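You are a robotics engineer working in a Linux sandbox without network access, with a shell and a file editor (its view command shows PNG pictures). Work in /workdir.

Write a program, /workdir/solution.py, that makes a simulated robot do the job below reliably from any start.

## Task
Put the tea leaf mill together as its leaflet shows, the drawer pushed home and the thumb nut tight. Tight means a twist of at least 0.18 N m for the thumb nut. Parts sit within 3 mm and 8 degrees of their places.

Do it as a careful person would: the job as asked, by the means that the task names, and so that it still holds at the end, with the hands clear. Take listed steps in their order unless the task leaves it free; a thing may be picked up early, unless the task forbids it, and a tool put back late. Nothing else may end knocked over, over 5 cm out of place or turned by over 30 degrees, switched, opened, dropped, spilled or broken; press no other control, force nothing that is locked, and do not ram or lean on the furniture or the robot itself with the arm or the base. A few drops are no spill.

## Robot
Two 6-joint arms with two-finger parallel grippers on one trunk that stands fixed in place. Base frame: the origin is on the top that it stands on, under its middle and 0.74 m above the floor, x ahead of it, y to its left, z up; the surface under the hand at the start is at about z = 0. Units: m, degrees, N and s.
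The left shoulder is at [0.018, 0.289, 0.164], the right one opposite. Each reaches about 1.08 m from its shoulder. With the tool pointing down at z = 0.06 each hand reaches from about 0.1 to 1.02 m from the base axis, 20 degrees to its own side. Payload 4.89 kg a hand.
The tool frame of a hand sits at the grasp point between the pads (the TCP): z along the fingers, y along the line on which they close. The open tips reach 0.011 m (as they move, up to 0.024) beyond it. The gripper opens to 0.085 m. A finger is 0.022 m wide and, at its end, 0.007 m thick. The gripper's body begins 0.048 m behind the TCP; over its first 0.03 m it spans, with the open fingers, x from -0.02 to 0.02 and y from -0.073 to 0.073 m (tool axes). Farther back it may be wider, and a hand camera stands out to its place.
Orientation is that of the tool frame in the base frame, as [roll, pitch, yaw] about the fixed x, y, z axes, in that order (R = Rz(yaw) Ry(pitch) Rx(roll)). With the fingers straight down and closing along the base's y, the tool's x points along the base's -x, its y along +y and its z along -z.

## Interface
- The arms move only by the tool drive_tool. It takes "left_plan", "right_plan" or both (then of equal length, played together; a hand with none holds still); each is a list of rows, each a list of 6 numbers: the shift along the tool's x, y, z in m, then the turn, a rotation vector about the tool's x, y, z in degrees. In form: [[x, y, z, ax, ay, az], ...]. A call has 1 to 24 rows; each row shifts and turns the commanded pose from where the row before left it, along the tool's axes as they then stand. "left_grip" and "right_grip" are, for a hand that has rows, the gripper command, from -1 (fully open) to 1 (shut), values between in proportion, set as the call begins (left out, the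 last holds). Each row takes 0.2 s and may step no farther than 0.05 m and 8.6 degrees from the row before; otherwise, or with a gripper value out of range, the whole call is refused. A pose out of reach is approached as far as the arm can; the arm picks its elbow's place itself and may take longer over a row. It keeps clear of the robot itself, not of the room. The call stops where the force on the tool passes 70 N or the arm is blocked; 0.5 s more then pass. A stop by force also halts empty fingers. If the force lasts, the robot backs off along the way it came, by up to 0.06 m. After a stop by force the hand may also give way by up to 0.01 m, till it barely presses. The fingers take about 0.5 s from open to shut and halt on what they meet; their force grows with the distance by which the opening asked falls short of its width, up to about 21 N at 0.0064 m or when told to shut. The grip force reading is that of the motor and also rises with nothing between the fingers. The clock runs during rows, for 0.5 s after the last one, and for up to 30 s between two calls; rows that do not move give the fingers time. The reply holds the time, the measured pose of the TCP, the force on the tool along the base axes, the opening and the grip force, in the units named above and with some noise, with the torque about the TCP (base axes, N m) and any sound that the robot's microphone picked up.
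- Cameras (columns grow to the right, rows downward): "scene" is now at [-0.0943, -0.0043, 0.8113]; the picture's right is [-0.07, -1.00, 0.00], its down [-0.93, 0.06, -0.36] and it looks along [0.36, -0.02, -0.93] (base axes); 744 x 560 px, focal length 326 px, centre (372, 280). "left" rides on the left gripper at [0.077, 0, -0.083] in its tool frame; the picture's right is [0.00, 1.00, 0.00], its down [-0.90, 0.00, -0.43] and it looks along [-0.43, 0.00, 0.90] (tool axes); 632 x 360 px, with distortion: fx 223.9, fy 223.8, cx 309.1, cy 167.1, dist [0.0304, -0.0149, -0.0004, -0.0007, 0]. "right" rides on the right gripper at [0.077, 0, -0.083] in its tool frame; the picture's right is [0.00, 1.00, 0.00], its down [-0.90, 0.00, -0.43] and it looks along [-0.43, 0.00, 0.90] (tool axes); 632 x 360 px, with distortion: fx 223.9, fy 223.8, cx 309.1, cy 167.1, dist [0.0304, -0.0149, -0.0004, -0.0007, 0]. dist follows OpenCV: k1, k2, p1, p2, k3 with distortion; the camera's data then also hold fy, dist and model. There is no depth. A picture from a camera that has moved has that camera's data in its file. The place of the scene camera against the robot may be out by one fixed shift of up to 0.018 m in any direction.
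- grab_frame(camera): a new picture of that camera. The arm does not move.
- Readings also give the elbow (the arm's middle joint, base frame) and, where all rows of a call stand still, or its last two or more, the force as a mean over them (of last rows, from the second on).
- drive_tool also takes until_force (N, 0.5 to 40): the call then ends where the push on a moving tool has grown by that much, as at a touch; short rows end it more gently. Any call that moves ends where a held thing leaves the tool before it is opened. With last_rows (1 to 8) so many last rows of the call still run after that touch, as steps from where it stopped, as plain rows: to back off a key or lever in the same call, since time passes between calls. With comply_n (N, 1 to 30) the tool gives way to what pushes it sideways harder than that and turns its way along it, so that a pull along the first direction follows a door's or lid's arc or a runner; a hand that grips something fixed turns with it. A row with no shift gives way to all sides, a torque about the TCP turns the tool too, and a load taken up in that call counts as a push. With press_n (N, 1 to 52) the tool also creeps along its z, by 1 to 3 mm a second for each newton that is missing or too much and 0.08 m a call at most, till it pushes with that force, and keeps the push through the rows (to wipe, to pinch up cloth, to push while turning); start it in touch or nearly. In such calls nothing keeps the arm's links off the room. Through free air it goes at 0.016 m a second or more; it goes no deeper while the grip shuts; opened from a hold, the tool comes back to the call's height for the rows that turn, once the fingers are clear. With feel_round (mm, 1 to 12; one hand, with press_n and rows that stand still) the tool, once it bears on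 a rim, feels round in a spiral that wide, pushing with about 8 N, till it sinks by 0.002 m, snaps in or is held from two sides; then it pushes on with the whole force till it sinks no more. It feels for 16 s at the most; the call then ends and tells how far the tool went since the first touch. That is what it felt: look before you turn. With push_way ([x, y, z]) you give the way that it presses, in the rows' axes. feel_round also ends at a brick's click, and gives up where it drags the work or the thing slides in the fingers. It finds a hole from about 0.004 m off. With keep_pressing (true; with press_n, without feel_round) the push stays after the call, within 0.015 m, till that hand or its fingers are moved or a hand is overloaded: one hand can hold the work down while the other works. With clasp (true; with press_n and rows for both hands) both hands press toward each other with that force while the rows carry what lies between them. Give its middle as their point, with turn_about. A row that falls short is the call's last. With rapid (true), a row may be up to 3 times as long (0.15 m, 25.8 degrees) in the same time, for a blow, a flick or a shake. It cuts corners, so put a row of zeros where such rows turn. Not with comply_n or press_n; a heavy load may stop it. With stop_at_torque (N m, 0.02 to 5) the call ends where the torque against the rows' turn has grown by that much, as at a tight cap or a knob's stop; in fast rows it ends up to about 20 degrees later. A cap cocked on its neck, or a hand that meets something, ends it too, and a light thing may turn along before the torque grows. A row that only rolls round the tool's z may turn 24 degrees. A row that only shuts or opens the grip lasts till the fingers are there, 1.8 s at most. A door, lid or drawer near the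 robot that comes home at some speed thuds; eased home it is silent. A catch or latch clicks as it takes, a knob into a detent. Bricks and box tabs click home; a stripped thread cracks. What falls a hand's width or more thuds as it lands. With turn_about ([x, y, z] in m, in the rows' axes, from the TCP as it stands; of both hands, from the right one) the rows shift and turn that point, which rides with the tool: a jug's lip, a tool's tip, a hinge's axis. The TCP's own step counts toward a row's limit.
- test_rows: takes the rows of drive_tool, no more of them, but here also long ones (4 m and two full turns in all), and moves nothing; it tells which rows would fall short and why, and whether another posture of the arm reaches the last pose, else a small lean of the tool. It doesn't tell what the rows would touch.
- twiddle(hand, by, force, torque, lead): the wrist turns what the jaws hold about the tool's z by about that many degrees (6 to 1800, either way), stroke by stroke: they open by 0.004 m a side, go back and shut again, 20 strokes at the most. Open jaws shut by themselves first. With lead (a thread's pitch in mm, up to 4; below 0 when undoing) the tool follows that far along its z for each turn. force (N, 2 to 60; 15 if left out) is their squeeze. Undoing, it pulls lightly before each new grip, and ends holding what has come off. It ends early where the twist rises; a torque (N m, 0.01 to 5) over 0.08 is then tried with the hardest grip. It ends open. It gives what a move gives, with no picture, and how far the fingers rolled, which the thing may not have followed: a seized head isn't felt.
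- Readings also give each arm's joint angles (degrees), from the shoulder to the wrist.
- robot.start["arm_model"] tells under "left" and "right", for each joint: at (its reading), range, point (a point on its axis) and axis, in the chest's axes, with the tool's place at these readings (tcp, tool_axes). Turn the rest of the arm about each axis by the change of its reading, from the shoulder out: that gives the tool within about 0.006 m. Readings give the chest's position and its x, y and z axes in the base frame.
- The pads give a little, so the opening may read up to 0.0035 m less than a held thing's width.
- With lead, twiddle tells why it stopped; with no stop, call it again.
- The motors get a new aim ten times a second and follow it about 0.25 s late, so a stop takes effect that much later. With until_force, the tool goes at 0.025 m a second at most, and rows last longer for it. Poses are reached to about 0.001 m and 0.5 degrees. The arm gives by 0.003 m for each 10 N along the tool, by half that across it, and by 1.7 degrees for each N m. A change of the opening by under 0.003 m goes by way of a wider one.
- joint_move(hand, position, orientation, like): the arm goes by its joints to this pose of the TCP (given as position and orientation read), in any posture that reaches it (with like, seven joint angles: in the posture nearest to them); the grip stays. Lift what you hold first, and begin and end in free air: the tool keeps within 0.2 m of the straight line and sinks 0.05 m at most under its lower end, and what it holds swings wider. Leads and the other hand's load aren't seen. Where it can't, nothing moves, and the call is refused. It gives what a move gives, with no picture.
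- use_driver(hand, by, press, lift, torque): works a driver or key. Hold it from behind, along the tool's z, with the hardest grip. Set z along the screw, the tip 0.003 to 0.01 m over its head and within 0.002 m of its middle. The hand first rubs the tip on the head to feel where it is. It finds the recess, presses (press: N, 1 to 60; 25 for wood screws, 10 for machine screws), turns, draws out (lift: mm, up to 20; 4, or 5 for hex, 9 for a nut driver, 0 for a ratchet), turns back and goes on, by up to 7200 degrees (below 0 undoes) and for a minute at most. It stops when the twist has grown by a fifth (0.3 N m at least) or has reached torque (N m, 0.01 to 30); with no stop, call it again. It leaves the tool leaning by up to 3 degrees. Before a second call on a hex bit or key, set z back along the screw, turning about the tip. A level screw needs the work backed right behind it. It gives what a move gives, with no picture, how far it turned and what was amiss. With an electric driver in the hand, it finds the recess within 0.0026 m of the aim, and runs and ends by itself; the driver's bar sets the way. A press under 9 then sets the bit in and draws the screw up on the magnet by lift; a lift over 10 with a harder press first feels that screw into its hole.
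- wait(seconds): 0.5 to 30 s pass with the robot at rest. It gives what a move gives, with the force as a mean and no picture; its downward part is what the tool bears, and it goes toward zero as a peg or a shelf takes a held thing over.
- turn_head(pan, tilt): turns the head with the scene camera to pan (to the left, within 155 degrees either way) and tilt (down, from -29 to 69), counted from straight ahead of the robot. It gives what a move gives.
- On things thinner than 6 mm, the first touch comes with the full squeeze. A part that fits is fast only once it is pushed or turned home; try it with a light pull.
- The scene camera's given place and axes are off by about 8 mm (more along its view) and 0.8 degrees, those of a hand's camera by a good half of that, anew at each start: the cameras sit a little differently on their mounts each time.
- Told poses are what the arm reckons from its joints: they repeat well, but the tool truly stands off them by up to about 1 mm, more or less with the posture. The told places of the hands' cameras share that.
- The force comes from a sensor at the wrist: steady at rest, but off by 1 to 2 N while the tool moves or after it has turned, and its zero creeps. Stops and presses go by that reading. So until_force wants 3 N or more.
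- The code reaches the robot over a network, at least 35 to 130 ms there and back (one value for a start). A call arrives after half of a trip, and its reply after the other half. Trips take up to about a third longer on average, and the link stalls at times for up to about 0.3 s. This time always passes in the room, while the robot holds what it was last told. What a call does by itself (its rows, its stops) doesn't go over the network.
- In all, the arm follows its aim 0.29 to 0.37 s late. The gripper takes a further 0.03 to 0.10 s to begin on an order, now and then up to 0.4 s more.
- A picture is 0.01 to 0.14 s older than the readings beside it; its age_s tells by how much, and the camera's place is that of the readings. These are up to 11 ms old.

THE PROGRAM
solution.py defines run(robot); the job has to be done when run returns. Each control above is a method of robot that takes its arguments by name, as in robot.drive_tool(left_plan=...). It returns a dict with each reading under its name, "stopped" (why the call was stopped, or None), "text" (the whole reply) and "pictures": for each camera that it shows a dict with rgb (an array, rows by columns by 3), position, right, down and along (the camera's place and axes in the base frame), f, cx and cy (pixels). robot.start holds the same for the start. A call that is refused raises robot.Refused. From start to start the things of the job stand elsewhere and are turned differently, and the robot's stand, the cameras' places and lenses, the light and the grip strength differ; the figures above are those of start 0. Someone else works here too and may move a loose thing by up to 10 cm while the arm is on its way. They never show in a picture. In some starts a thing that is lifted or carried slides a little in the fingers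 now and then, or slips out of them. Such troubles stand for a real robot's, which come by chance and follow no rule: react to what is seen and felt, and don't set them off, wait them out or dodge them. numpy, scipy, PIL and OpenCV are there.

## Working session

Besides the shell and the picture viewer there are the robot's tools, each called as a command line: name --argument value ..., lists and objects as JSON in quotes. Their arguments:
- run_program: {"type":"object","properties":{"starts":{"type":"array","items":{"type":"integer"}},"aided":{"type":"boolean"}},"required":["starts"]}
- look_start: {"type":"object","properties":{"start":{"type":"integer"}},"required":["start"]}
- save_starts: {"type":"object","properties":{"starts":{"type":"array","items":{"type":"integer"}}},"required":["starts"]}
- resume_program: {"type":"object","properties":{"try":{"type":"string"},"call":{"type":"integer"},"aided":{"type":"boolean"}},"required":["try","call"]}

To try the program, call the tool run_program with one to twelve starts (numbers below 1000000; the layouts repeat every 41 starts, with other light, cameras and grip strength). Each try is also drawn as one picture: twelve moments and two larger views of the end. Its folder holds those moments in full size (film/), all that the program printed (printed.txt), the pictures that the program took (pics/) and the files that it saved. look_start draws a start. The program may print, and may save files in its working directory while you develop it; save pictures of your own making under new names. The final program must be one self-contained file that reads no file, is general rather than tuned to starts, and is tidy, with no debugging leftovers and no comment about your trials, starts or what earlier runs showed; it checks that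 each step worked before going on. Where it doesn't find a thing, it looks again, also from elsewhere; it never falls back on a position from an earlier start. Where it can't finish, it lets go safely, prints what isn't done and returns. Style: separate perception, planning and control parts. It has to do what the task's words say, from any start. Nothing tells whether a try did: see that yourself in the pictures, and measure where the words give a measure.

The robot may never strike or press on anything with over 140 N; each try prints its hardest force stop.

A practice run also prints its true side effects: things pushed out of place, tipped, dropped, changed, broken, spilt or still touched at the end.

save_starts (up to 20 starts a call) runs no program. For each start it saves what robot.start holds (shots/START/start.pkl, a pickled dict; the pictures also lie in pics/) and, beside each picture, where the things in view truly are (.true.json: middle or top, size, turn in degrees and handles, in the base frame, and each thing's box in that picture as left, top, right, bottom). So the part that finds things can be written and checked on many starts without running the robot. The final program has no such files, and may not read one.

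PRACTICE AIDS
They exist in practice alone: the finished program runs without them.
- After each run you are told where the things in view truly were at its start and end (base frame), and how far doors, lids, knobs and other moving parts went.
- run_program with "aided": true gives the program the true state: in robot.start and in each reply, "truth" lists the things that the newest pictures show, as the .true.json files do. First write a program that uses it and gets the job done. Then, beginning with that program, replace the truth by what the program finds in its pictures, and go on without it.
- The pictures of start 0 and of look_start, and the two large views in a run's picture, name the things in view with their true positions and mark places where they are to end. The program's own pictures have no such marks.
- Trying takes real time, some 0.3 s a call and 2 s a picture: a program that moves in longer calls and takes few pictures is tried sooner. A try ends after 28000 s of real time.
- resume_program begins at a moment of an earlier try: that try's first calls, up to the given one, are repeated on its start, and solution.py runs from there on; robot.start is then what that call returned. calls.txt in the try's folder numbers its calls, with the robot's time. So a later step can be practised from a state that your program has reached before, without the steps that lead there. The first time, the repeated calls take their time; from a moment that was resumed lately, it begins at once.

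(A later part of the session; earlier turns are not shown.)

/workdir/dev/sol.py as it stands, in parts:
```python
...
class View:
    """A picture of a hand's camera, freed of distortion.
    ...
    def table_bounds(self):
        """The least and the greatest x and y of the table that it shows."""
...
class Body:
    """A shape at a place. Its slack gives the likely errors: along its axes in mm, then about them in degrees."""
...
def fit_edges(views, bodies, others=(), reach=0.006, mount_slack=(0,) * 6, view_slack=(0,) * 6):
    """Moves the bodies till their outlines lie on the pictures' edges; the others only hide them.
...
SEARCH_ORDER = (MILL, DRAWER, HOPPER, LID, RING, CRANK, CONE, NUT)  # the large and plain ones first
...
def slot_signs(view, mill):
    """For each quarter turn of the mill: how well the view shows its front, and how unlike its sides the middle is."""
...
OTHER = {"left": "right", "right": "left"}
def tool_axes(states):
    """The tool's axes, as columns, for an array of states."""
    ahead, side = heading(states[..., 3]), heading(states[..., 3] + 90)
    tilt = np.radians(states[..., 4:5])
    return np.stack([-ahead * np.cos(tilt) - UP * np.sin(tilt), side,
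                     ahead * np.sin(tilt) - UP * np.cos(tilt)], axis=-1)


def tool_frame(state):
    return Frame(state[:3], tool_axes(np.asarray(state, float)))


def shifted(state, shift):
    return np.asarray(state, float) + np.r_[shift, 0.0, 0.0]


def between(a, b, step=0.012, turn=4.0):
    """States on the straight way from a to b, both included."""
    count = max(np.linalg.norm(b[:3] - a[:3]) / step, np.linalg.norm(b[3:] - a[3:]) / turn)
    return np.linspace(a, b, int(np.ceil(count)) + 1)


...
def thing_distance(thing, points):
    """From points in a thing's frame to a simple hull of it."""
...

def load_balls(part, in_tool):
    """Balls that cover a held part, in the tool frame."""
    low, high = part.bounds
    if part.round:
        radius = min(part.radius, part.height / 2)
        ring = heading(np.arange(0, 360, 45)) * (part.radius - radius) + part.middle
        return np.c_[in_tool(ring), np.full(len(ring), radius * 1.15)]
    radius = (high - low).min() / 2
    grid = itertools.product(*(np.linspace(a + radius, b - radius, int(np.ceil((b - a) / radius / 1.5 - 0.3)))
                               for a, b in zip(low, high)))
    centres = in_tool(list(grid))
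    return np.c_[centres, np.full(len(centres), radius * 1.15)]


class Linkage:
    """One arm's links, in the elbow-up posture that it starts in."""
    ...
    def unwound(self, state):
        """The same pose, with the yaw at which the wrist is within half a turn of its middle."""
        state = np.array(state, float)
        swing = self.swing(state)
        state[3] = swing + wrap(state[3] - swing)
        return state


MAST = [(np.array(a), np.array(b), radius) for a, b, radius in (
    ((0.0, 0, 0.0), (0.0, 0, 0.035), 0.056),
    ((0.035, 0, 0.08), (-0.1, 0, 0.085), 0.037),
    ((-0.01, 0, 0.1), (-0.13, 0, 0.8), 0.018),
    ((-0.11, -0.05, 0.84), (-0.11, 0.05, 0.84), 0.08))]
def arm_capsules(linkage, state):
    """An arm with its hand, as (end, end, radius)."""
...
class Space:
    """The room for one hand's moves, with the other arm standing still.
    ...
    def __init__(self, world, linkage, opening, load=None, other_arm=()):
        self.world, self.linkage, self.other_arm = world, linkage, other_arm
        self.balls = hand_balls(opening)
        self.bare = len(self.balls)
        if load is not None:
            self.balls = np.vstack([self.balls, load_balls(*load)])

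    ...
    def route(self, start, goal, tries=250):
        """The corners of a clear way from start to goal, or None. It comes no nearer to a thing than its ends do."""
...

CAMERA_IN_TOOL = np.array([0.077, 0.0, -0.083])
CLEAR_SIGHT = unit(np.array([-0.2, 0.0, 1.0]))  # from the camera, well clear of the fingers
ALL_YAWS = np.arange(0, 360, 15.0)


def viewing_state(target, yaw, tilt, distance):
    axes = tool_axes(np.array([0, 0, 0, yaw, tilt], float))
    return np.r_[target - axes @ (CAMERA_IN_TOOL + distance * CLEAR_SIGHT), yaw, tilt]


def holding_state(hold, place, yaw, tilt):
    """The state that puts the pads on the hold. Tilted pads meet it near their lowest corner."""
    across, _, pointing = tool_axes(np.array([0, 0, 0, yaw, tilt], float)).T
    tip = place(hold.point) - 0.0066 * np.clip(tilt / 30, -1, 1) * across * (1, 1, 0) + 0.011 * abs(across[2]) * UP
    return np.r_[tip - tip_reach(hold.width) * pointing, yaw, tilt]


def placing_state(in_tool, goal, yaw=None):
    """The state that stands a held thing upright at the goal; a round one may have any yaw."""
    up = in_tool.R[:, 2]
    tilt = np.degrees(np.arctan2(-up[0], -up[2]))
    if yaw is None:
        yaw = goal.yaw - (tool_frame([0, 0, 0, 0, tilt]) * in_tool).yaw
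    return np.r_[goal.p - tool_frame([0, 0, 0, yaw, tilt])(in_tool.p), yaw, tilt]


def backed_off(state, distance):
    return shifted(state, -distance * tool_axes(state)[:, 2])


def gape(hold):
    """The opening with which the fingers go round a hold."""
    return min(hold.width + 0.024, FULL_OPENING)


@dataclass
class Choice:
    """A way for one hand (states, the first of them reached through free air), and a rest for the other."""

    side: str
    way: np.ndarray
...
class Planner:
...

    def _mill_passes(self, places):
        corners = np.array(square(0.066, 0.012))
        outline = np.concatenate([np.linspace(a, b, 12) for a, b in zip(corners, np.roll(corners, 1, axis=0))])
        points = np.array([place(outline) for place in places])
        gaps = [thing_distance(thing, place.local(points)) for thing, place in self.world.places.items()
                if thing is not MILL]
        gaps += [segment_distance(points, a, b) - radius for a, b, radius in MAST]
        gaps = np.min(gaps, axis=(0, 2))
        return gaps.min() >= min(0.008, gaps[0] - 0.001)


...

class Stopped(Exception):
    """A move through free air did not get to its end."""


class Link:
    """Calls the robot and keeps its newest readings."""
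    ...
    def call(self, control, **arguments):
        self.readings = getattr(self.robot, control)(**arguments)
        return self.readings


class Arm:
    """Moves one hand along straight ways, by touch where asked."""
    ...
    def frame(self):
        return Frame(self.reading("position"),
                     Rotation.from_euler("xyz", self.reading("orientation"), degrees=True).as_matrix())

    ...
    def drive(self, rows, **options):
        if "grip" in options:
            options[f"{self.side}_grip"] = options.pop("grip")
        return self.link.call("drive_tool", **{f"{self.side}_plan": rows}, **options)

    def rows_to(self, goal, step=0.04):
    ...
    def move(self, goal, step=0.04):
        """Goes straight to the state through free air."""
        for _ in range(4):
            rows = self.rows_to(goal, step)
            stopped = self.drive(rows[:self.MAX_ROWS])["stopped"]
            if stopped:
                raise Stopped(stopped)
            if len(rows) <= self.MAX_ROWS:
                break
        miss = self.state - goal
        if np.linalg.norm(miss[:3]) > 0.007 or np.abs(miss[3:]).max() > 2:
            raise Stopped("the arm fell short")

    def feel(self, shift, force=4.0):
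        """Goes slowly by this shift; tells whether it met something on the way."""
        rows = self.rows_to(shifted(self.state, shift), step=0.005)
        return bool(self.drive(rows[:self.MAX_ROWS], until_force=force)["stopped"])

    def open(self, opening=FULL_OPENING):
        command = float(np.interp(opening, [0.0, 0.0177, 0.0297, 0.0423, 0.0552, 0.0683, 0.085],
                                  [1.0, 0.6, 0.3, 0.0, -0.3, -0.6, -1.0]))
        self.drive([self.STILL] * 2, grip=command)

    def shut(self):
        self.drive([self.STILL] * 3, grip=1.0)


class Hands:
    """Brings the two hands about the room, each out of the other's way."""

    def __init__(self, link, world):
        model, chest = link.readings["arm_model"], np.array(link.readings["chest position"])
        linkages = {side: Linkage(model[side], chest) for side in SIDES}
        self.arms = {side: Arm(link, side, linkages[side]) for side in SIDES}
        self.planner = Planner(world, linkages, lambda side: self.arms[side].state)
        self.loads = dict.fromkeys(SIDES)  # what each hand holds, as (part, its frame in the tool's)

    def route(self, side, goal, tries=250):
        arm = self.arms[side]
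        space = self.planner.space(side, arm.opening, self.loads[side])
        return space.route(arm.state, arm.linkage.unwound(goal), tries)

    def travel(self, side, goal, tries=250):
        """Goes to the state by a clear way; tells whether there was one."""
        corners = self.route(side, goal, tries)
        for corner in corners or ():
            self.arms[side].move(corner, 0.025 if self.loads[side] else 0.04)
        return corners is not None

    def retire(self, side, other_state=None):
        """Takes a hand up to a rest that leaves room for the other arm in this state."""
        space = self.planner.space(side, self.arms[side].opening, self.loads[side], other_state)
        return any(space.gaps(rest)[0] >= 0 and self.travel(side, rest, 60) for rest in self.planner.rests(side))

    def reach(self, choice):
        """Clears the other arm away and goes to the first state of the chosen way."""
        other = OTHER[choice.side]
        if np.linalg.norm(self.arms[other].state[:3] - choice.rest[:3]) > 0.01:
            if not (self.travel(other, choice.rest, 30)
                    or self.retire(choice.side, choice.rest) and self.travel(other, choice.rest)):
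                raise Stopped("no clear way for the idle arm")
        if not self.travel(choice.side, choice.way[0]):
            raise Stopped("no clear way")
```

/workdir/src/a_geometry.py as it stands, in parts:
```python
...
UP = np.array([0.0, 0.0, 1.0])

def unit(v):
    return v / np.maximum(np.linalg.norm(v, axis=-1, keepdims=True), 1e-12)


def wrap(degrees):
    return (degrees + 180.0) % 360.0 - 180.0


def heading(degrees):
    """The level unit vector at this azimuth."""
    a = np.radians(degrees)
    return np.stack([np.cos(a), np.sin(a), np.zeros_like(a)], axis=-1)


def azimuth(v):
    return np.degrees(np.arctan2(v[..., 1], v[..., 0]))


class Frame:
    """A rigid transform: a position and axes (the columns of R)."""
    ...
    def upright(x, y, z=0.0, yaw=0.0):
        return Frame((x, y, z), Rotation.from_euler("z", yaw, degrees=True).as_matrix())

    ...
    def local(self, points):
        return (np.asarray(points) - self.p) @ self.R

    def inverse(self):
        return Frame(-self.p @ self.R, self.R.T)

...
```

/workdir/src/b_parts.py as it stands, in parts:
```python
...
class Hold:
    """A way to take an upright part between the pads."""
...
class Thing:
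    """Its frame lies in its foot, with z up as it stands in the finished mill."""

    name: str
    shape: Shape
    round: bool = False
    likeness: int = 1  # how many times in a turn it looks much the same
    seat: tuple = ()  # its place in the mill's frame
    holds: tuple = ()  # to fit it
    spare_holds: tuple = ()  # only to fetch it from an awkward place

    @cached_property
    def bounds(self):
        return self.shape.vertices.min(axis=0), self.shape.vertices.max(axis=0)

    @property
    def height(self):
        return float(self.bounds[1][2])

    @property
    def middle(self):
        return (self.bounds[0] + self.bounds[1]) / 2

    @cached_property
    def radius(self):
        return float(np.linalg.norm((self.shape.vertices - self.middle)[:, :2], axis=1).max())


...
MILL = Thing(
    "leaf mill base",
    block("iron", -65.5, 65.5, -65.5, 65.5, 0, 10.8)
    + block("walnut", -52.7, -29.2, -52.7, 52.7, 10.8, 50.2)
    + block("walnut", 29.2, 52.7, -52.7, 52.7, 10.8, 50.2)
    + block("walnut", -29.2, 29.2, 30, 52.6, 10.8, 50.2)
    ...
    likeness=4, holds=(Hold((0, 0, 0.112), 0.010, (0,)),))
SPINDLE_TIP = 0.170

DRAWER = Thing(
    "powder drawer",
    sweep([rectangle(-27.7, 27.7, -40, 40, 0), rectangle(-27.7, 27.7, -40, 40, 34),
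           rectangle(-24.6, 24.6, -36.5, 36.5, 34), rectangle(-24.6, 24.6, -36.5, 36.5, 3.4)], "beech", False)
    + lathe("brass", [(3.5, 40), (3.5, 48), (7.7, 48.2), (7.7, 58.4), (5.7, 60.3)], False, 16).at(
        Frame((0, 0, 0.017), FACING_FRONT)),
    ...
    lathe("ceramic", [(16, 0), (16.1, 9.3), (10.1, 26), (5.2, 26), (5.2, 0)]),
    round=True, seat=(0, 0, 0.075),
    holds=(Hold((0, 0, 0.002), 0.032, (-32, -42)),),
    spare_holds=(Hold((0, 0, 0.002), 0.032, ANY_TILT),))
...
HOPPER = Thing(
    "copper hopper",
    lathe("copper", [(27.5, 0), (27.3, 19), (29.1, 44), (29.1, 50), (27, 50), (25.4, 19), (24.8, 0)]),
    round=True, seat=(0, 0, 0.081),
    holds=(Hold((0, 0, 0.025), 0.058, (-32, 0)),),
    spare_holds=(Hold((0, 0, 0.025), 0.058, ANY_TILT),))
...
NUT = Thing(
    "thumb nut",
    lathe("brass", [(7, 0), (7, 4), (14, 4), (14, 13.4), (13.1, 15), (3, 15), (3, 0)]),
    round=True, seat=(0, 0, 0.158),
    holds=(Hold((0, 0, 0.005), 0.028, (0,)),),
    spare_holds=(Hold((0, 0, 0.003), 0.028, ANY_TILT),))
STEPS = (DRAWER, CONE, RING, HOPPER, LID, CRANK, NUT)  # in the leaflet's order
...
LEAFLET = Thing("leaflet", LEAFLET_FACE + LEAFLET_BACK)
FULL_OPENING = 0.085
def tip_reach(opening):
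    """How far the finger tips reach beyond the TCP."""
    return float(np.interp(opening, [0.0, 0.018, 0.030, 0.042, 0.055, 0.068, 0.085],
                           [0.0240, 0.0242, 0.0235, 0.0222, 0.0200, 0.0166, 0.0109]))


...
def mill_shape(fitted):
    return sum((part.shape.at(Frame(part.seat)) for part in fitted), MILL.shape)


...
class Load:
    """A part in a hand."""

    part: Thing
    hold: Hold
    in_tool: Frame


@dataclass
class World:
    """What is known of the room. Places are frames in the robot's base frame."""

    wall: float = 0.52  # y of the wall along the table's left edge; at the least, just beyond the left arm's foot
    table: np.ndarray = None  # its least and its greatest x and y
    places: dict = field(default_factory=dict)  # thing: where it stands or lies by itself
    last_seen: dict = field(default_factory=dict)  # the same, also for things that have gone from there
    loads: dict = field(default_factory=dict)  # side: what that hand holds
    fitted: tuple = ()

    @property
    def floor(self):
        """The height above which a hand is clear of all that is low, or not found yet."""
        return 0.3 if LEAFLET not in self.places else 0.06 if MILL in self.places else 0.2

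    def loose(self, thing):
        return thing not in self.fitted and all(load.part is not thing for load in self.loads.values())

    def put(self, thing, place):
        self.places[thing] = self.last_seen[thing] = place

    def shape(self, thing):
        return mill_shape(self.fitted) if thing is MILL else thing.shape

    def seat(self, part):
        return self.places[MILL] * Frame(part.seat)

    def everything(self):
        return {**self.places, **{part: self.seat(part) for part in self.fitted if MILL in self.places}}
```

```bash
cd /workdir && python3 - <<'EOF'
p='src/b_parts.py'; s=open(p).read()
s=s.replace('''    hold: Hold
    in_tool: Frame


@dataclass
class World:''','''    hold: Hold
    in_tool: Frame
    for_fitting: bool = True  # else it is to be set down again


@dataclass
class World:''')
s=s.replace('''        """The height above which a hand is clear of all that is low, or not found yet."""
        return 0.3 if LEAFLET not in self.places else 0.06 if MILL in self.places else 0.2
''','''        """The height above which a hand is clear of all that may be moved, or is not found yet."""
        return 0.19 if LEAFLET in self.places else 0.3
''')
s=s.replace('''    fitted: tuple = ()
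''','''    fitted: tuple = ()
    front_known: bool = False  # till then, the mill's place may be out by quarter turns
''')
s=s.replace('''SPINDLE_TIP = 0.170
''','''SPINDLE_TIP = 0.170
KNOB_HOME = -0.0703  # along the mill's y: the end of the drawer's knob
''')
open(p,'w').write(s)

p='src/d_planning.py'; s=open(p).read()
s=s.replace('''def load_balls(part, in_tool):
    """Balls that cover a held part, in the tool frame."""
    low, high = part.bounds
''','''def load_balls(load):
    """Balls that cover a held part, in the tool frame."""
    part, in_tool = load.part, load.in_tool
    low, high = part.bounds
''')
s=s.replace("load_balls(*load)","load_balls(load)")
old=s[s.index("CAMERA_IN_TOOL ="):]
new='''CAMERA_IN_TOOL = np.array([0.077, 0.0, -0.083])
CLEAR_SIGHT = 11.0  # the angle from the tool's z at which the camera looks past the fingers, with room all round
ALL_YAWS = np.arange(0, 360, 15.0)
PERCH = 0.225  # the height of the TCP from which it looks before it goes down


def viewing_state(target, yaw, slant, distance):
    """The camera looks at the target in the yaw's direction, slanting from straight down; backward if below 0."""
    camera = target - distance * tool_frame([0, 0, 0, yaw, slant]).R[:, 2]
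    tilt = slant - CLEAR_SIGHT
    return np.r_[camera - tool_frame([0, 0, 0, yaw, tilt])(CAMERA_IN_TOOL), yaw, tilt]


def holding_state(hold, place, yaw, tilt):
    """The state that puts the pads on the hold. Tilted pads meet it near their lowest corner."""
    across, _, pointing = tool_frame([0, 0, 0, yaw, tilt]).R.T
    tip = place(hold.point) - 0.0066 * np.clip(tilt / 30, -1, 1) * across * (1, 1, 0) + 0.011 * abs(across[2]) * UP
    return np.r_[tip - tip_reach(hold.width) * pointing, yaw, tilt]


def placing_state(load, goal, yaw=None):
    """The state that stands a held part at the goal. A round part gets the yaw, another the winding nearest to it."""
    up = load.in_tool.R[:, 2]
    tilt = np.degrees(np.arctan2(-up[0], -up[2]))
    if not load.part.round:
        needed = goal.yaw - (tool_frame([0, 0, 0, 0, tilt]) * load.in_tool).yaw
        yaw = needed if yaw is None else yaw + wrap(needed - yaw)
    return np.r_[goal.p - tool_frame([0, 0, 0, yaw, tilt])(load.in_tool.p), yaw, tilt]


def drawer_states(load, mill, yaw=None, play=0.001):
    """The held drawer before its slot, this far over the slot's floor, and then as far in as the fingers allow."""
    out = placing_state(load, mill * Frame((0, -0.105, DRAWER.seat[2] + play)), yaw)
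    return out, shifted(out, mill.R[:, 1] * (-0.08 - mill.local(out[:3])[1]))


def pushing_states(mill, yaw, tilt):
    """Shut fingers behind the knob of the half open drawer, and then on the knob with the drawer home."""
    across, _, pointing = tool_frame([0, 0, 0, yaw, tilt]).R.T
    corner = tip_reach(0) * pointing + 0.011 * across * np.sign(across @ mill.R[:, 1])
    return [np.r_[mill((0, y, 0.029)) - corner, yaw, tilt] for y in (KNOB_HOME - 0.053, KNOB_HOME)]


def backed_off(state, distance):
    return shifted(state, -distance * tool_axes(state)[:, 2])


def raised(state, height):
    return np.r_[state[:2], max(state[2], height), state[3:]]


def from_above(way, height=PERCH):
    """The way, led in to from a perch straight over its first state."""
    return [*np.linspace(raised(way[0], height), way[0], 4)[:-1], *way]


def gape(hold):
    """The opening with which the fingers go round a hold."""
    return min(hold.width + 0.024, FULL_OPENING)


def slack_grip(hold):
    """The opening with which they let go of it."""
    return min(hold.width + 0.016, FULL_OPENING)


@dataclass
class Choice:
    """A way for one hand (states, the first of them reached through free air), and a rest for the other."""

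    side: str
    way: np.ndarray
    rest: np.ndarray
    score: float


@dataclass
class Grasp:
    """How a part is to be taken up, and how it will then sit in the hand."""

    choice: Choice
    load: Load


class Planner:
    """Chooses among ways for the hands."""

    ENOUGH = 0.015  # a gap beyond this is no better

    def __init__(self, world, linkages, states):
        self.world, self.linkages = world, linkages
        self.states = states  # tells a hand's present state

    def imagining(self, moved):
        """A planner for the world with some things elsewhere."""
        return Planner(replace(self.world, places={**self.world.places, **moved}), self.linkages, self.states)

    def space(self, side, opening, load=None, rest=None):
        other = OTHER[side]
        rest = self.states(other) if rest is None else rest
        return Space(self.world, self.linkages[side], opening, load, arm_capsules(self.linkages[other], rest))

    def rests(self, side):
        """States in which an idle arm may wait, swung to all sides."""
        linkage = self.linkages[side]
        options = []
        for swing in linkage.side * np.array([0, 15, 30, 45, 65, 90, 125, -30, -60, -85]):
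            foot = linkage.base * (1, 1, 0) + linkage.tool_offset * heading(swing - 90 * linkage.side)
            options.append([[*(foot + reach * heading(swing) + z * UP), swing, 0] for reach, z in
                            ((0.62, 0.45), (0.48, 0.5), (0.34, 0.45), (0.34, 0.62), (0.26, 0.7))])
        options = np.array(options)
        clear = Space(self.world, linkage, FULL_OPENING).gaps(options.reshape(-1, 5)).reshape(len(options), -1) >= 0
        clear &= (options[..., 0] > -0.25) & (options[..., 0] < 0.72) & (options[..., 1] > -0.8)
        return [states[fine.argmax()] for states, fine in zip(options, clear) if fine.any()]

    def choose(self, side, ways, opening, load=None, close=True, touching=(), costs=0.0):
        """The clearest of the ways, less its cost, or None where none is clear."""
        linkage, other = self.linkages[side], OTHER[side]
        ways = np.array(ways, float)
        for way in ways:
            way[:, 3] += linkage.unwound(way[0])[3] - way[0, 3]
        costs = costs + 1e-5 * np.abs(ways[:, 0, 3] - self.states(side)[3])

        def scores(space, among):
            gaps = space.gaps(ways[among].reshape(-1, 5), close, touching).reshape(len(among), -1).min(axis=1)
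            return np.where(gaps >= 0, np.minimum(gaps, self.ENOUGH) - costs[among], -np.inf)

        among = np.arange(len(ways))
        alone = scores(Space(self.world, linkage, opening, load), among)
        if alone.max() == -np.inf:
            return None
        best, bar = None, -np.inf
        for count, rest in enumerate([self.states(other), *self.rests(other)]):
            bother = 0.006 + 0.0002 * count if count else 0.0
            among = among[alone[among] - bother > bar]
            if not len(among):
                break
            together = scores(self.space(side, opening, load, rest), among) - bother
            if together.max() > bar:
                bar = together.max()
                best = Choice(side, ways[among[together.argmax()]], rest, bar)
        return best

    def viewing(self, side, target, bearing, slant, distance):
        """A state from which the camera looks at the target, as near to this bearing and slant as may be."""
        changes = list(itertools.product(np.arange(-180, 180, 20), (0, 12), (0, 0.06, 0.14), (0, 180)))
        ways = [[viewing_state(target, bearing + turn + about, (slant - steeper) * (-1 if about else 1), distance + back)]
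                for turn, steeper, back, about in changes]
        costs = np.abs(changes) @ (4e-4, 6e-4, 0.1, 1e-5)
        return self.choose(side, ways, FULL_OPENING, self.world.loads.get(side), close=False, costs=costs)

    def grasps(self, side, part, for_fitting):
        """Clear grasps of a part where it stands, the best liked first."""
        place = self.world.places[part]
        for hold in part.holds if for_fitting else part.spare_holds:
            for tilt, yaws in itertools.product(hold.tilts, [[place.yaw + yaw] for yaw in hold.yaws] or [ALL_YAWS]):
                grips = [holding_state(hold, place, yaw, tilt) for yaw in yaws]
                ways = [from_above([backed_off(grip, back) for back in (0.07, 0.045, 0.02, 0)], height)
                        for height in (PERCH, 0.14) for grip in grips]
                choice = self.choose(side, ways, gape(hold), touching=(part,), costs=np.repeat((0, 0.01), len(grips)))
                if choice:
                    yield Grasp(choice, Load(part, hold, tool_frame(choice.way[-1]).inverse() * place, for_fitting))

    def fitting(self, side, load):
        """The way that brings a held part to its seat."""
        part, seat = load.part, self.world.seat(load.part)
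        if part is DRAWER:
            out, inside = drawer_states(load, self.world.places[MILL])
            ways = [from_above([out, inside, *pushing_states(self.world.places[MILL], *out[3:])])]
        elif part is NUT:
            seated = placing_state(load, seat, self.linkages[side].swing(placing_state(load, seat, 0)))
            ways = [from_above([seated + (0, 0, 0, roll, 0) for roll in (0, *range(-150, 151, 30), 0)])]
        else:
            states = [placing_state(load, seat, yaw) for yaw in (ALL_YAWS if part.round else [None])]
            ways = [from_above([state], state[2] + SPINDLE_TIP + 0.03 - part.seat[2]) for state in states]
        return self.choose(side, ways, slack_grip(load.hold), load, touching=(MILL, part, *self.world.fitted))

    def pushing(self):
        """A way that pushes the drawer home."""
        mill = self.world.places[MILL]
        ways = [from_above(pushing_states(mill, mill.yaw + yaw, tilt)) for yaw, tilt in ((90, 0), (-90, -32), (-90, -42))]
        return first(self.choose(side, ways, 0.0, touching=(MILL, *self.world.fitted)) for side in SIDES)

    def direct(self, part):
        """A grasp from which the part can be fitted, or None."""
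        return first(grasp for side in SIDES for grasp in self.grasps(side, part, True) if self.fitting(side, grasp.load))

    def fittable(self, part):
        """Whether there is room at the mill to fit the part, wherever it comes from."""
        return any(self.fitting(side, Load(part, hold, tool_frame(holding_state(hold, Frame(), yaw, tilt)).inverse()))
                   for side in SIDES for hold in part.holds for tilt in hold.tilts for yaw in hold.yaws or (0,))

    def free_spots(self, part):
        """Places on the table with room round them, those near the part and the middle first."""
        spots = np.array(list(itertools.product(np.arange(0.16, 0.5, 0.035), np.arange(-0.35, 0.36, 0.035), [0.01])))
        room = [thing_distance(thing, place.local(spots)) for thing, place in self.world.places.items()
                if thing is not part]
        room += [np.linalg.norm((spots - linkage.base)[:, :2], axis=1) - 0.22 for linkage in self.linkages.values()]
        spots = spots[np.min(room, axis=0) > part.radius + 0.035] * (1, 1, 0)
        last = self.world.last_seen[part]
        far = np.linalg.norm(spots - last.p, axis=1) + 0.7 * np.linalg.norm(spots - (0.3, 0, 0), axis=1)
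        return [Frame.upright(*point, last.yaw + turn) * Frame(-part.middle * (1, 1, 0))
                for point in spots[np.argsort(far)][:25]
                for turn in ((0,) if part.round else (0, 45, -45, 90, -90, 135, -135, 180))]

    def setting_down(self, side, load, spot):
        ways = [from_above([placing_state(load, spot, yaw)]) for yaw in (ALL_YAWS if load.part.round else [None])]
        return self.choose(side, ways, slack_grip(load.hold), load, touching=(load.part,))

    def handy(self, part, spot):
        """Whether the part could be fitted from this spot, with room to spare."""
        grasp = self.imagining({part: spot}).direct(part)
        return grasp is not None and grasp.choice.score > 0.004

    def parking(self, side, load):
        """A way to set a held part down, if possible where it is handy."""
        options = ((spot, self.setting_down(side, load, spot)) for spot in self.free_spots(load.part))
        anywhere = None
        for spot, choice in options:
            if choice and self.handy(load.part, spot):
                return choice
            anywhere = anywhere or choice
        return anywhere

    def relay(self, part):
        """A grasp that takes the part from an awkward place to a handy one, or None."""
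        grasps = [grasp for side in SIDES for grasp in itertools.islice(self.grasps(side, part, False), 3)]
        grasps.sort(key=lambda grasp: (grasp.choice.side != SIDES[0]) * 0.01 - min(grasp.choice.score, 0.008))
        for spot in self.free_spots(part) if grasps else ():
            grasp = first(grasp for grasp in grasps if self.setting_down(grasp.choice.side, grasp.load, spot))
            if grasp and self.handy(part, spot):
                return grasp
        return None

    def mill_move(self, parts):
        """The way that turns the mill by its spindle, and shifts it a little if need be, till these parts can be fitted."""
        mill, hold = self.world.places[MILL], MILL.holds[0]
        shifts = [np.zeros(3), *(heading(np.arange(0, 360, 45)) * 0.035)]
        moves = sorted(itertools.product((0, 25, -25, 50, -50, 80, -80, 110, -110, 145, -145, 180, -180), shifts),
                       key=lambda move: abs(move[0]) + 2000 * np.linalg.norm(move[1]))
        for turn, shift in moves[1:] if HOPPER not in self.world.fitted else ():
            steps = np.linspace(0, 1, 3 + abs(turn) // 12)
            places = [Frame.upright(*(mill.p + shift * k), mill.yaw + turn * k) for k in steps]
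            there = self.imagining({MILL: places[-1]})
            if not self._mill_passes(places) or not all(there.fittable(part) for part in parts):
                continue
            ways = []
            for yaw in ALL_YAWS:
                grips = [holding_state(hold, place, yaw + turn * k, 0) for place, k in zip(places, steps)]
                ways.append([raised(grips[0], PERCH), *grips, raised(grips[-1], PERCH)])
            choice = first(self.choose(side, ways, gape(hold), touching=(MILL, *self.world.fitted)) for side in SIDES)
            if choice:
                return choice
        return None

'''+s[s.index("    def _mill_passes"):]
s=s.replace(old,new); open(p,'w').write(s)

p='src/a_geometry.py'; s=open(p).read()
s=s.replace('''def unit(v):''','''def first(options):
    """The first option that is not None, or None."""
    return next((option for option in options if option is not None), None)


def unit(v):''',1)
open(p,'w').write(s)

p='src/c_perception.py'; s=open(p).read()
s+='''

def front_of(signs):
    """The quarter turn that brings the mill's frame round to its slot, from the signs of some views; None if unclear."""
    signs = np.array([np.zeros((4, 2)), *signs])
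    weights, contrasts = signs[signs[..., 0].argmax(axis=0), np.arange(4)].T
    contrasts = np.where(weights > 0.6, contrasts, 0.3)
    *_, second, best = np.argsort(contrasts)
    return best if contrasts[best] > contrasts[second] + 0.12 else None


def follow_load(view, load):
    """The body of a held part. It sits as it was taken, but for a small error, unless the edges show that it slid."""
    place = view.hand * load.in_tool
    pivot = np.abs(view.hand.R[:, 1] @ place.R)
    sag = 0 if load.part.round else 4
    (firm,), (slid,) = (fit_edges([view], [Body(load.part.shape, place, slack)], reach=reach)[0] for slack, reach in (
        ((2, 2, 0.1, *(sag * pivot[:2]), sag / 2), 0.003), ((*(6 - 4 * pivot), *(8 * pivot[:2]), sag / 2), 0.008)))
    return firm, slid


def seat_check(view, world, part):
    """The body of a fitted part, free to stand out the way it went in, and its place against its seat."""
    rest = mill_shape(tuple(other for other in world.fitted if other is not part))
    slack = (0.3, 15, 0.3, 0, 0, 0) if part is DRAWER else (0.3, 0.3, 8, 0, 0, 0) if part.round else (0.3, 0.3, 8, 0, 5, 5)
    (mill, body), _ = fit_edges([view], [Body(rest, world.places[MILL], (2, 2, 0, 0, 0, 1)),
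                                         Body(part.shape, world.seat(part), slack)], reach=0.005)
    return body, (mill.place * Frame(part.seat)).inverse() * body.place
'''
open(p,'w').write(s)

p='src/e_control.py'; s=open(p).read()
s=s.replace('''class Stopped(Exception):
    """A move through free air did not get to its end."""
''','''class Setback(Exception):
    """A step did not go as planned."""


def expect(condition, otherwise):
    if not condition:
        raise Setback(otherwise)
    return condition
''')
s=s.replace('''            if stopped:
                raise Stopped(stopped)
''','''            expect(not stopped, stopped)
''')
s=s.replace('''        if np.linalg.norm(miss[:3]) > 0.007 or np.abs(miss[3:]).max() > 2:
            raise Stopped("the arm fell short")

    def feel(self, shift, force=4.0):
        """Goes slowly by this shift; tells whether it met something on the way."""
        rows = self.rows_to(shifted(self.state, shift), step=0.005)
        return bool(self.drive(rows[:self.MAX_ROWS], until_force=force)["stopped"])
''','''        expect(np.linalg.norm(miss[:3]) < 0.007 and np.abs(miss[3:]).max() < 2, "the arm fell short")

    def feel(self, goal, force=5.0):
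        """Goes slowly toward the state till it meets something; tells whether it did."""
        for _ in range(4):
            rows = self.rows_to(goal, step=0.005)
            stopped = self.drive(rows[:self.MAX_ROWS], until_force=force)["stopped"]
            if stopped or len(rows) <= self.MAX_ROWS:
                return bool(stopped)
        return False

    def feel_round(self):
        """Feels round for the way down, with a light push."""
        self.drive([self.STILL] * 2, press_n=8, feel_round=3, push_way=[*map(float, -self.frame.R[2])])

    def holds(self, hold):
        return abs(self.opening + 0.0005 - hold.width) < 0.0032
''')
old=s[s.index("class Hands:"):]
new='''class Hands:
    """Brings the two hands about the room, each out of the other's way."""

    def __init__(self, link, world):
        model, chest = link.readings["arm_model"], np.array(link.readings["chest position"])
        linkages = {side: Linkage(model[side], chest) for side in SIDES}
        self.world = world
        self.arms = {side: Arm(link, side, linkages[side]) for side in SIDES}
        self.planner = Planner(world, linkages, lambda side: self.arms[side].state)

    def space(self, side, rest=None):
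        return self.planner.space(side, self.arms[side].opening, self.world.loads.get(side), rest)

    def travel(self, side, goal, tries=250):
        """Goes to the state by a clear way; tells whether there was one."""
        arm = self.arms[side]
        corners = self.space(side).route(arm.state, arm.linkage.unwound(goal), tries)
        for corner in corners or ():
            arm.move(corner, 0.025 if side in self.world.loads else 0.04)
        return corners is not None

    def retire(self, side, other_state=None):
        """Takes a hand up to a rest that leaves room for the other arm in this state."""
        space = self.space(side, other_state)
        return any(space.gaps(rest)[0] >= 0 and self.travel(side, rest, 60) for rest in self.planner.rests(side))

    def reach(self, choice):
        """Clears the other arm away and goes to the first state of the chosen way. Returns the arm."""
        other = OTHER[choice.side]
        if np.linalg.norm(self.arms[other].state[:3] - choice.rest[:3]) > 0.01:
            expect(self.travel(other, choice.rest, 30)
                   or self.retire(choice.side, choice.rest) and self.travel(other, choice.rest),
                   "there is no clear way for the idle arm")
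        expect(self.travel(choice.side, choice.way[0])
               or self.retire(choice.side) and self.travel(choice.side, choice.way[0]), "there is no clear way")
        return self.arms[choice.side]

    def check_way(self, side, states, touching):
        """That a way, from where the hand is, is still clear."""
        way = [self.arms[side].state, *states]
        states = np.vstack([between(a, b) for a, b in zip(way, way[1:])])
        expect(self.space(side).gaps(states, True, touching).min() > -0.003, "something is in the way")


class Eyes:
    """Takes pictures with the hands' cameras and keeps the world up to date with them."""

    def __init__(self, link, hands, world):
        self.link, self.hands, self.world = link, hands, world
        self.mounts = dict.fromkeys(SIDES)  # how each camera truly sits, once that is known

    def view(self, side):
        arm, other = self.hands.arms[side], self.hands.arms[OTHER[side]]
        capsules = [*MAST, *arm_capsules(arm.linkage, arm.state)[:6], *arm_capsules(other.linkage, other.state)]
        picture = self.link.robot.grab_frame(camera=side)["pictures"][side]
        return View(picture, arm.frame, arm.opening, capsules, self.mounts[side])

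    def look(self, side):
        """Takes in a new view and returns it, with the things that it shows."""
        view, load, held = self.view(side), self.world.loads.get(side), []
        if load:
            firm, slid = follow_load(view, load)
            held = [slid if slid.support > firm.support + 0.1 else firm]
            load.in_tool = view.hand.inverse() * held[0].place
        return view, take_in(self.world, view, held)

    def see(self, side, thing, within=0.012):
        """Looks for a thing that should be in view, and insists that it is still much where it was."""
        before = self.world.places[thing]
        view, shown = self.look(side)
        if thing not in shown:
            self.world.places.pop(thing, None)
        change = before.inverse() * expect(shown.get(thing), f"the {thing.name} is not where it was").place
        expect(np.linalg.norm(change.p[:2]) < within and (thing.round or abs(change.yaw) < 6), f"the {thing.name} has moved")
        return view

    def look_from(self, side, target, bearing, slant, distance):
        """Like look, from a state as near to this as may be; None where there is none."""
        choice = self.hands.planner.viewing(side, target, bearing, slant, distance)
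        if choice is None:
            return None, {}
        self.hands.reach(choice)
        return self.look(side)

    def survey(self):
        """Finds the table, the wall, the leaflet and the things of the job from high above."""
        world, arms = self.world, self.hands.arms
        extent = max(max(a[1], b[1]) + radius for a, b, radius in arm_capsules(arms["left"].linkage, arms["left"].state))
        world.wall = max(world.wall, extent + 0.015)
        for arm in arms.values():
            arm.move(raised(arm.state, 0.44))
        views = []
        for (x, tilt), side in itertools.product(((0.38, 20), (0.335, -20)), reversed(SIDES)):
            if self.hands.travel(side, [x, 0.25 * arms[side].linkage.side, 0.49, 0, tilt]):
                views.append(self.view(side))
        bounds = np.array([view.table_bounds() for view in expect(views, "no lookout can be reached")])
        world.table = np.array([bounds[:, 0].min(axis=0), bounds[:, 1].max(axis=0)])
        world.wall = max(world.wall, np.median(bounds[:, 1, 1]) + 0.005)
        world.put(LEAFLET, expect(find_leaflet(views), "the leaflet is not to be seen"))
        for view in views:
            take_in(world, view)

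    def seek(self, thing):
        """Looks for a thing from all sides of where it was last seen, and then all over the table."""
        last = self.world.last_seen.get(thing)
        lookouts = [(last.p, bearing, 20, 0.36) for bearing in (0, 120, -120)] if last else []
        lookouts += [(np.array([x, y, 0]), azimuth(np.array([x - 0.25, y])), 15, 0.42)
                     for x in (0.3, 0.08, 0.6) for y in (0, -0.35, 0.35)]
        for lookout in lookouts:
            for side in SIDES:
                view, shown = self.look_from(side, *lookout)
                if thing in shown:
                    return
                if view:
                    break
        raise Setback(f"the {thing.name} is not to be found")

    def calibrate(self, side):
        """Finds how a camera truly sits, from views of the mill across its four corners."""
        mill, views = self.world.places[MILL], []
        for turn, distance in ((45, 0.25), (135, 0.3), (225, 0.25), (315, 0.3)):
            view, shown = self.look_from(side, mill((0, 0, 0.08)), mill.yaw + turn, 35, distance)
            if MILL in shown:
                expect(np.linalg.norm(shown[MILL].place.p - mill.p) < 0.035, "the mill has moved")
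                views.append(view)
        self.mounts[side] = expect(len(views) >= 3 and calibrate(self.world, views), "the views of the mill do not agree")
        return views

    def find_front(self, views=()):
        """Looks at the mill's sides till it is plain which of them has the slot."""
        world = self.world
        signs = [slot_signs(view, world.places[MILL]) for view in views]
        for turn in (90, 45, 225, 135, 315, 0, 180, 270):
            if front_of(signs) is None:
                mill = expect(world.places.get(MILL), "the mill has gone")
                view, shown = self.look_from(SIDES[0], mill((0, 0, 0.05)), mill.yaw + turn, 42, 0.3)
                signs += [slot_signs(view, world.places[MILL])] if MILL in shown else []
        expect(front_of(signs) is not None, "the drawer's slot is not to be seen")
        world.put(MILL, world.places[MILL] * Frame.upright(0, 0, 0, 90 * front_of(signs)))
        world.front_known = True
'''
s=s.replace(old,new); open(p,'w').write(s)
EOF
cat > src/f_job.py <<'EOF'


# =============================================================================
# The job
# =============================================================================


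class Job:
    """Fits the parts one by one. Each step is chosen from what is known at the time, so a setback only costs a step."""

    SETBACKS = 10  # for one part
    TIGHT = 0.25  # N m: what the nut needs, and what the wrist's reading may be out by

    def __init__(self, robot):
        self.link, self.world = Link(robot), World()
        self.hands = Hands(self.link, self.world)
        self.eyes = Eyes(self.link, self.hands, self.world)
        self.planner = self.hands.planner
        self.checked = []

    def do(self):
        """Returns the parts that could not be fitted."""
        for number, part in enumerate(STEPS):
            if not self.persist(lambda: self.fit(part)):
                return STEPS[number:]
        return () if self.persist(lambda: self.check(DRAWER)) else (DRAWER,)

    def persist(self, action):
        for _ in range(self.SETBACKS):
            try:
                action()
                return True
            except (Setback, self.link.robot.Refused) as setback:
                print("Setback:", setback)
                self.get_clear()
        return False

    def get_clear(self):
        """Lifts the hands out of the work, and forgets what they no longer hold."""
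        for side, arm in self.hands.arms.items():
            load = self.world.loads.get(side)
            if load and not arm.holds(load.hold):
                del self.world.loads[side]
            if arm.state[2] < PERCH - 0.01:
                arm.feel(raised(arm.state, PERCH), force=12)

    def fit(self, part):
        for _ in range(12):
            if part in self.world.fitted:
                return self.check(part)
            self.next_step(part)
        raise Setback(f"the {part.name} gets no nearer to its seat")

    def next_step(self, part):
        world, eyes, planner = self.world, self.eyes, self.planner
        if LEAFLET not in world.places:
            eyes.survey()
        elif MILL not in world.places:
            eyes.seek(MILL)
        elif not eyes.mounts[SIDES[0]]:
            eyes.find_front(eyes.calibrate(SIDES[0]))
        elif not world.front_known:
            eyes.find_front()
        elif world.loads:
            (side, load), = world.loads.items()
            choice = load.for_fitting and planner.fitting(side, load)
            if choice:
                (self.slide_in if part is DRAWER else self.put_on)(choice, load)
            else:
                self.set_down(expect(planner.parking(side, load), f"there is no room for the {part.name}"), load)
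        elif part not in world.places:
            eyes.seek(part)
        elif HOPPER not in world.fitted and not all(map(planner.fittable, self.to_fit)):
            self.turn_mill(expect(planner.mill_move(self.to_fit), "there is no room round the mill"))
        else:
            grasp = expect(planner.direct(part) or planner.relay(part), f"the {part.name} cannot be reached")
            if eyes.mounts[grasp.choice.side]:
                self.take(grasp.choice, grasp.load)
            else:
                eyes.calibrate(grasp.choice.side)

    @property
    def to_fit(self):
        return [part for part in STEPS if part not in self.world.fitted]

    def take(self, choice, load):
        """Takes a part up from the table."""
        world, part, hold, side = self.world, load.part, load.hold, choice.side
        arm = self.hands.reach(choice)
        arm.open(gape(hold))
        planned, (yaw, tilt) = world.places[part], choice.way[-1][3:]
        try:
            for backs in ((0.07, 0.05), (0.0,)):
                self.eyes.see(side, part)
                place = world.places[part]
                grip = holding_state(hold, place, yaw + bool(hold.yaws) * wrap(place.yaw - planned.yaw), tilt)
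                self.hands.check_way(side, [backed_off(grip, back) for back in (*backs, 0)], [part])
                for back in backs:
                    expect(not arm.feel(backed_off(grip, back)), f"the fingers met something over the {part.name}")
            arm.shut()
            expect(arm.holds(hold), f"the fingers missed the {part.name}")
        except Setback:
            arm.open(gape(hold))
            arm.move(backed_off(arm.state, max(0.06 - arm.state[2], 0)))
            raise
        load.in_tool = arm.frame.inverse() * (Frame.upright(*place.p, grip[3]) if part.round else place)
        world.loads[side] = load
        world.places.pop(part, None)
        arm.move(shifted(grip, UP * 0.01), 0.005)
        arm.move(backed_off(arm.state, 0.06), 0.015)
        arm.move(choice.way[0], 0.025)
        self.eyes.look(side)

    def release(self, arm, load):
        arm.open(slack_grip(load.hold))
        del self.world.loads[arm.side]

    def set_down(self, choice, load):
        """Stands a held part on the table."""
        world, side = self.world, choice.side
        arm = self.hands.reach(choice)
        spot = tool_frame(choice.way[-1]) * load.in_tool
        self.eyes.look(side)
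        down = placing_state(load, spot, choice.way[-1][3])
        self.hands.check_way(side, [down], [])
        arm.feel(shifted(down, -UP * 0.001), force=4)
        expect(arm.holds(load.hold) and arm.state[2] < down[2] + 0.006, f"the {load.part.name} did not get to the table")
        self.release(arm, load)
        world.put(load.part, Frame.upright(*spot.p[:2], 0, spot.yaw))
        arm.move(choice.way[0], 0.025)
        self.eyes.look(side)

    def turn_mill(self, choice):
        """Lifts the mill by its spindle just clear of the table, and sets it down turned."""
        world, hold = self.world, MILL.holds[0]
        arm = self.hands.reach(choice)
        arm.open(gape(hold))
        planned = world.places[MILL]
        self.eyes.see(choice.side, MILL)
        mill = world.places[MILL]
        _, grip, *_, goal, perch = (shifted(state, mill.p - planned.p) for state in choice.way)
        expect(not arm.feel(grip), "the fingers met something over the mill")
        start = arm.frame
        try:
            arm.shut()
            expect(arm.holds(hold), "the fingers missed the spindle")
            world.front_known = bool(world.fitted)
            arm.move(shifted(grip, UP * 0.011), 0.004)
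            arm.move(shifted(goal, UP * 0.011), 0.01)
        finally:
            arm.drive(arm.rows_to(np.r_[arm.state[:2], grip[2] - 0.004, arm.state[3:]], 0.003))
            moved = arm.frame * start.inverse() * mill
            world.put(MILL, Frame.upright(*moved.p[:2], 0, moved.yaw))
            arm.open(gape(hold))
        arm.move(perch, 0.025)
        self.eyes.look(choice.side)

    def line_up(self, arm, goal):
        """Looks and moves in turn, till the hand is at the goal, which follows from the mill and the load as seen."""
        for _ in range(5):
            self.eyes.see(arm.side, MILL)
            state = goal()
            miss = np.abs(state - arm.state)
            if miss[:3].max() < 0.002 and miss[3:].max() < 1.5:
                return
            self.hands.check_way(arm.side, [state], [MILL, *self.world.fitted])
            if miss[2] > 0.003:
                arm.move(raised(state, arm.state[2]), 0.01)
            expect(not arm.feel(state), "the part met something on its way to the mill")
        raise Setback("the part does not come into line with the mill")

    def put_on(self, choice, load):
        """Lowers a held part over the spindle to its seat."""
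        world, part = self.world, load.part
        arm = self.hands.reach(choice)

        def at_height(z):
            return shifted(placing_state(load, world.seat(part), choice.way[0][3]), UP * (z - part.seat[2]))

        self.line_up(arm, lambda: at_height(SPINDLE_TIP + 0.008))
        arm.move(at_height(SPINDLE_TIP + 0.004))
        seated = at_height(part.seat[2] + part.release)
        arm.feel(shifted(seated, -UP * 0.0015), force=5 if part is NUT else 10)
        if arm.holds(load.hold) and arm.state[2] > seated[2] + 0.002:
            self.eyes.look(arm.side)
            seated = at_height(part.seat[2] + part.release)
            if arm.state[2] > seated[2] + 0.002:
                arm.feel_round()
        if arm.holds(load.hold):
            expect(arm.state[2] < seated[2] + 0.002, f"the {part.name} does not go down")
            if part is NUT:
                self.tighten(arm)
        self.release(arm, load)
        world.fitted += (part,)
        arm.move(raised(arm.state, choice.way[0][2]), 0.02)

    def tighten(self, arm):
        for _ in range(5):
            stopped = self.link.call("twiddle", hand=arm.side, by=1800, force=15, torque=self.TIGHT, lead=1.0)["stopped"]
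            if stopped:
                break
        expect(stopped and "torque asked" in stopped, "the thumb nut does not get tight")

    def slide_in(self, choice, load):
        """Slides the held drawer into its slot as far as the fingers allow, and pushes it home."""
        world = self.world
        arm = self.hands.reach(choice)

        def states():
            return drawer_states(load, world.places[MILL], choice.way[0][3])

        self.line_up(arm, lambda: states()[0])
        out, inside = states()
        arm.move(shifted(out, (inside - out)[:3] * 0.1))
        arm.feel(inside, force=3)
        try:
            self.eyes.see(arm.side, MILL, within=0.004)
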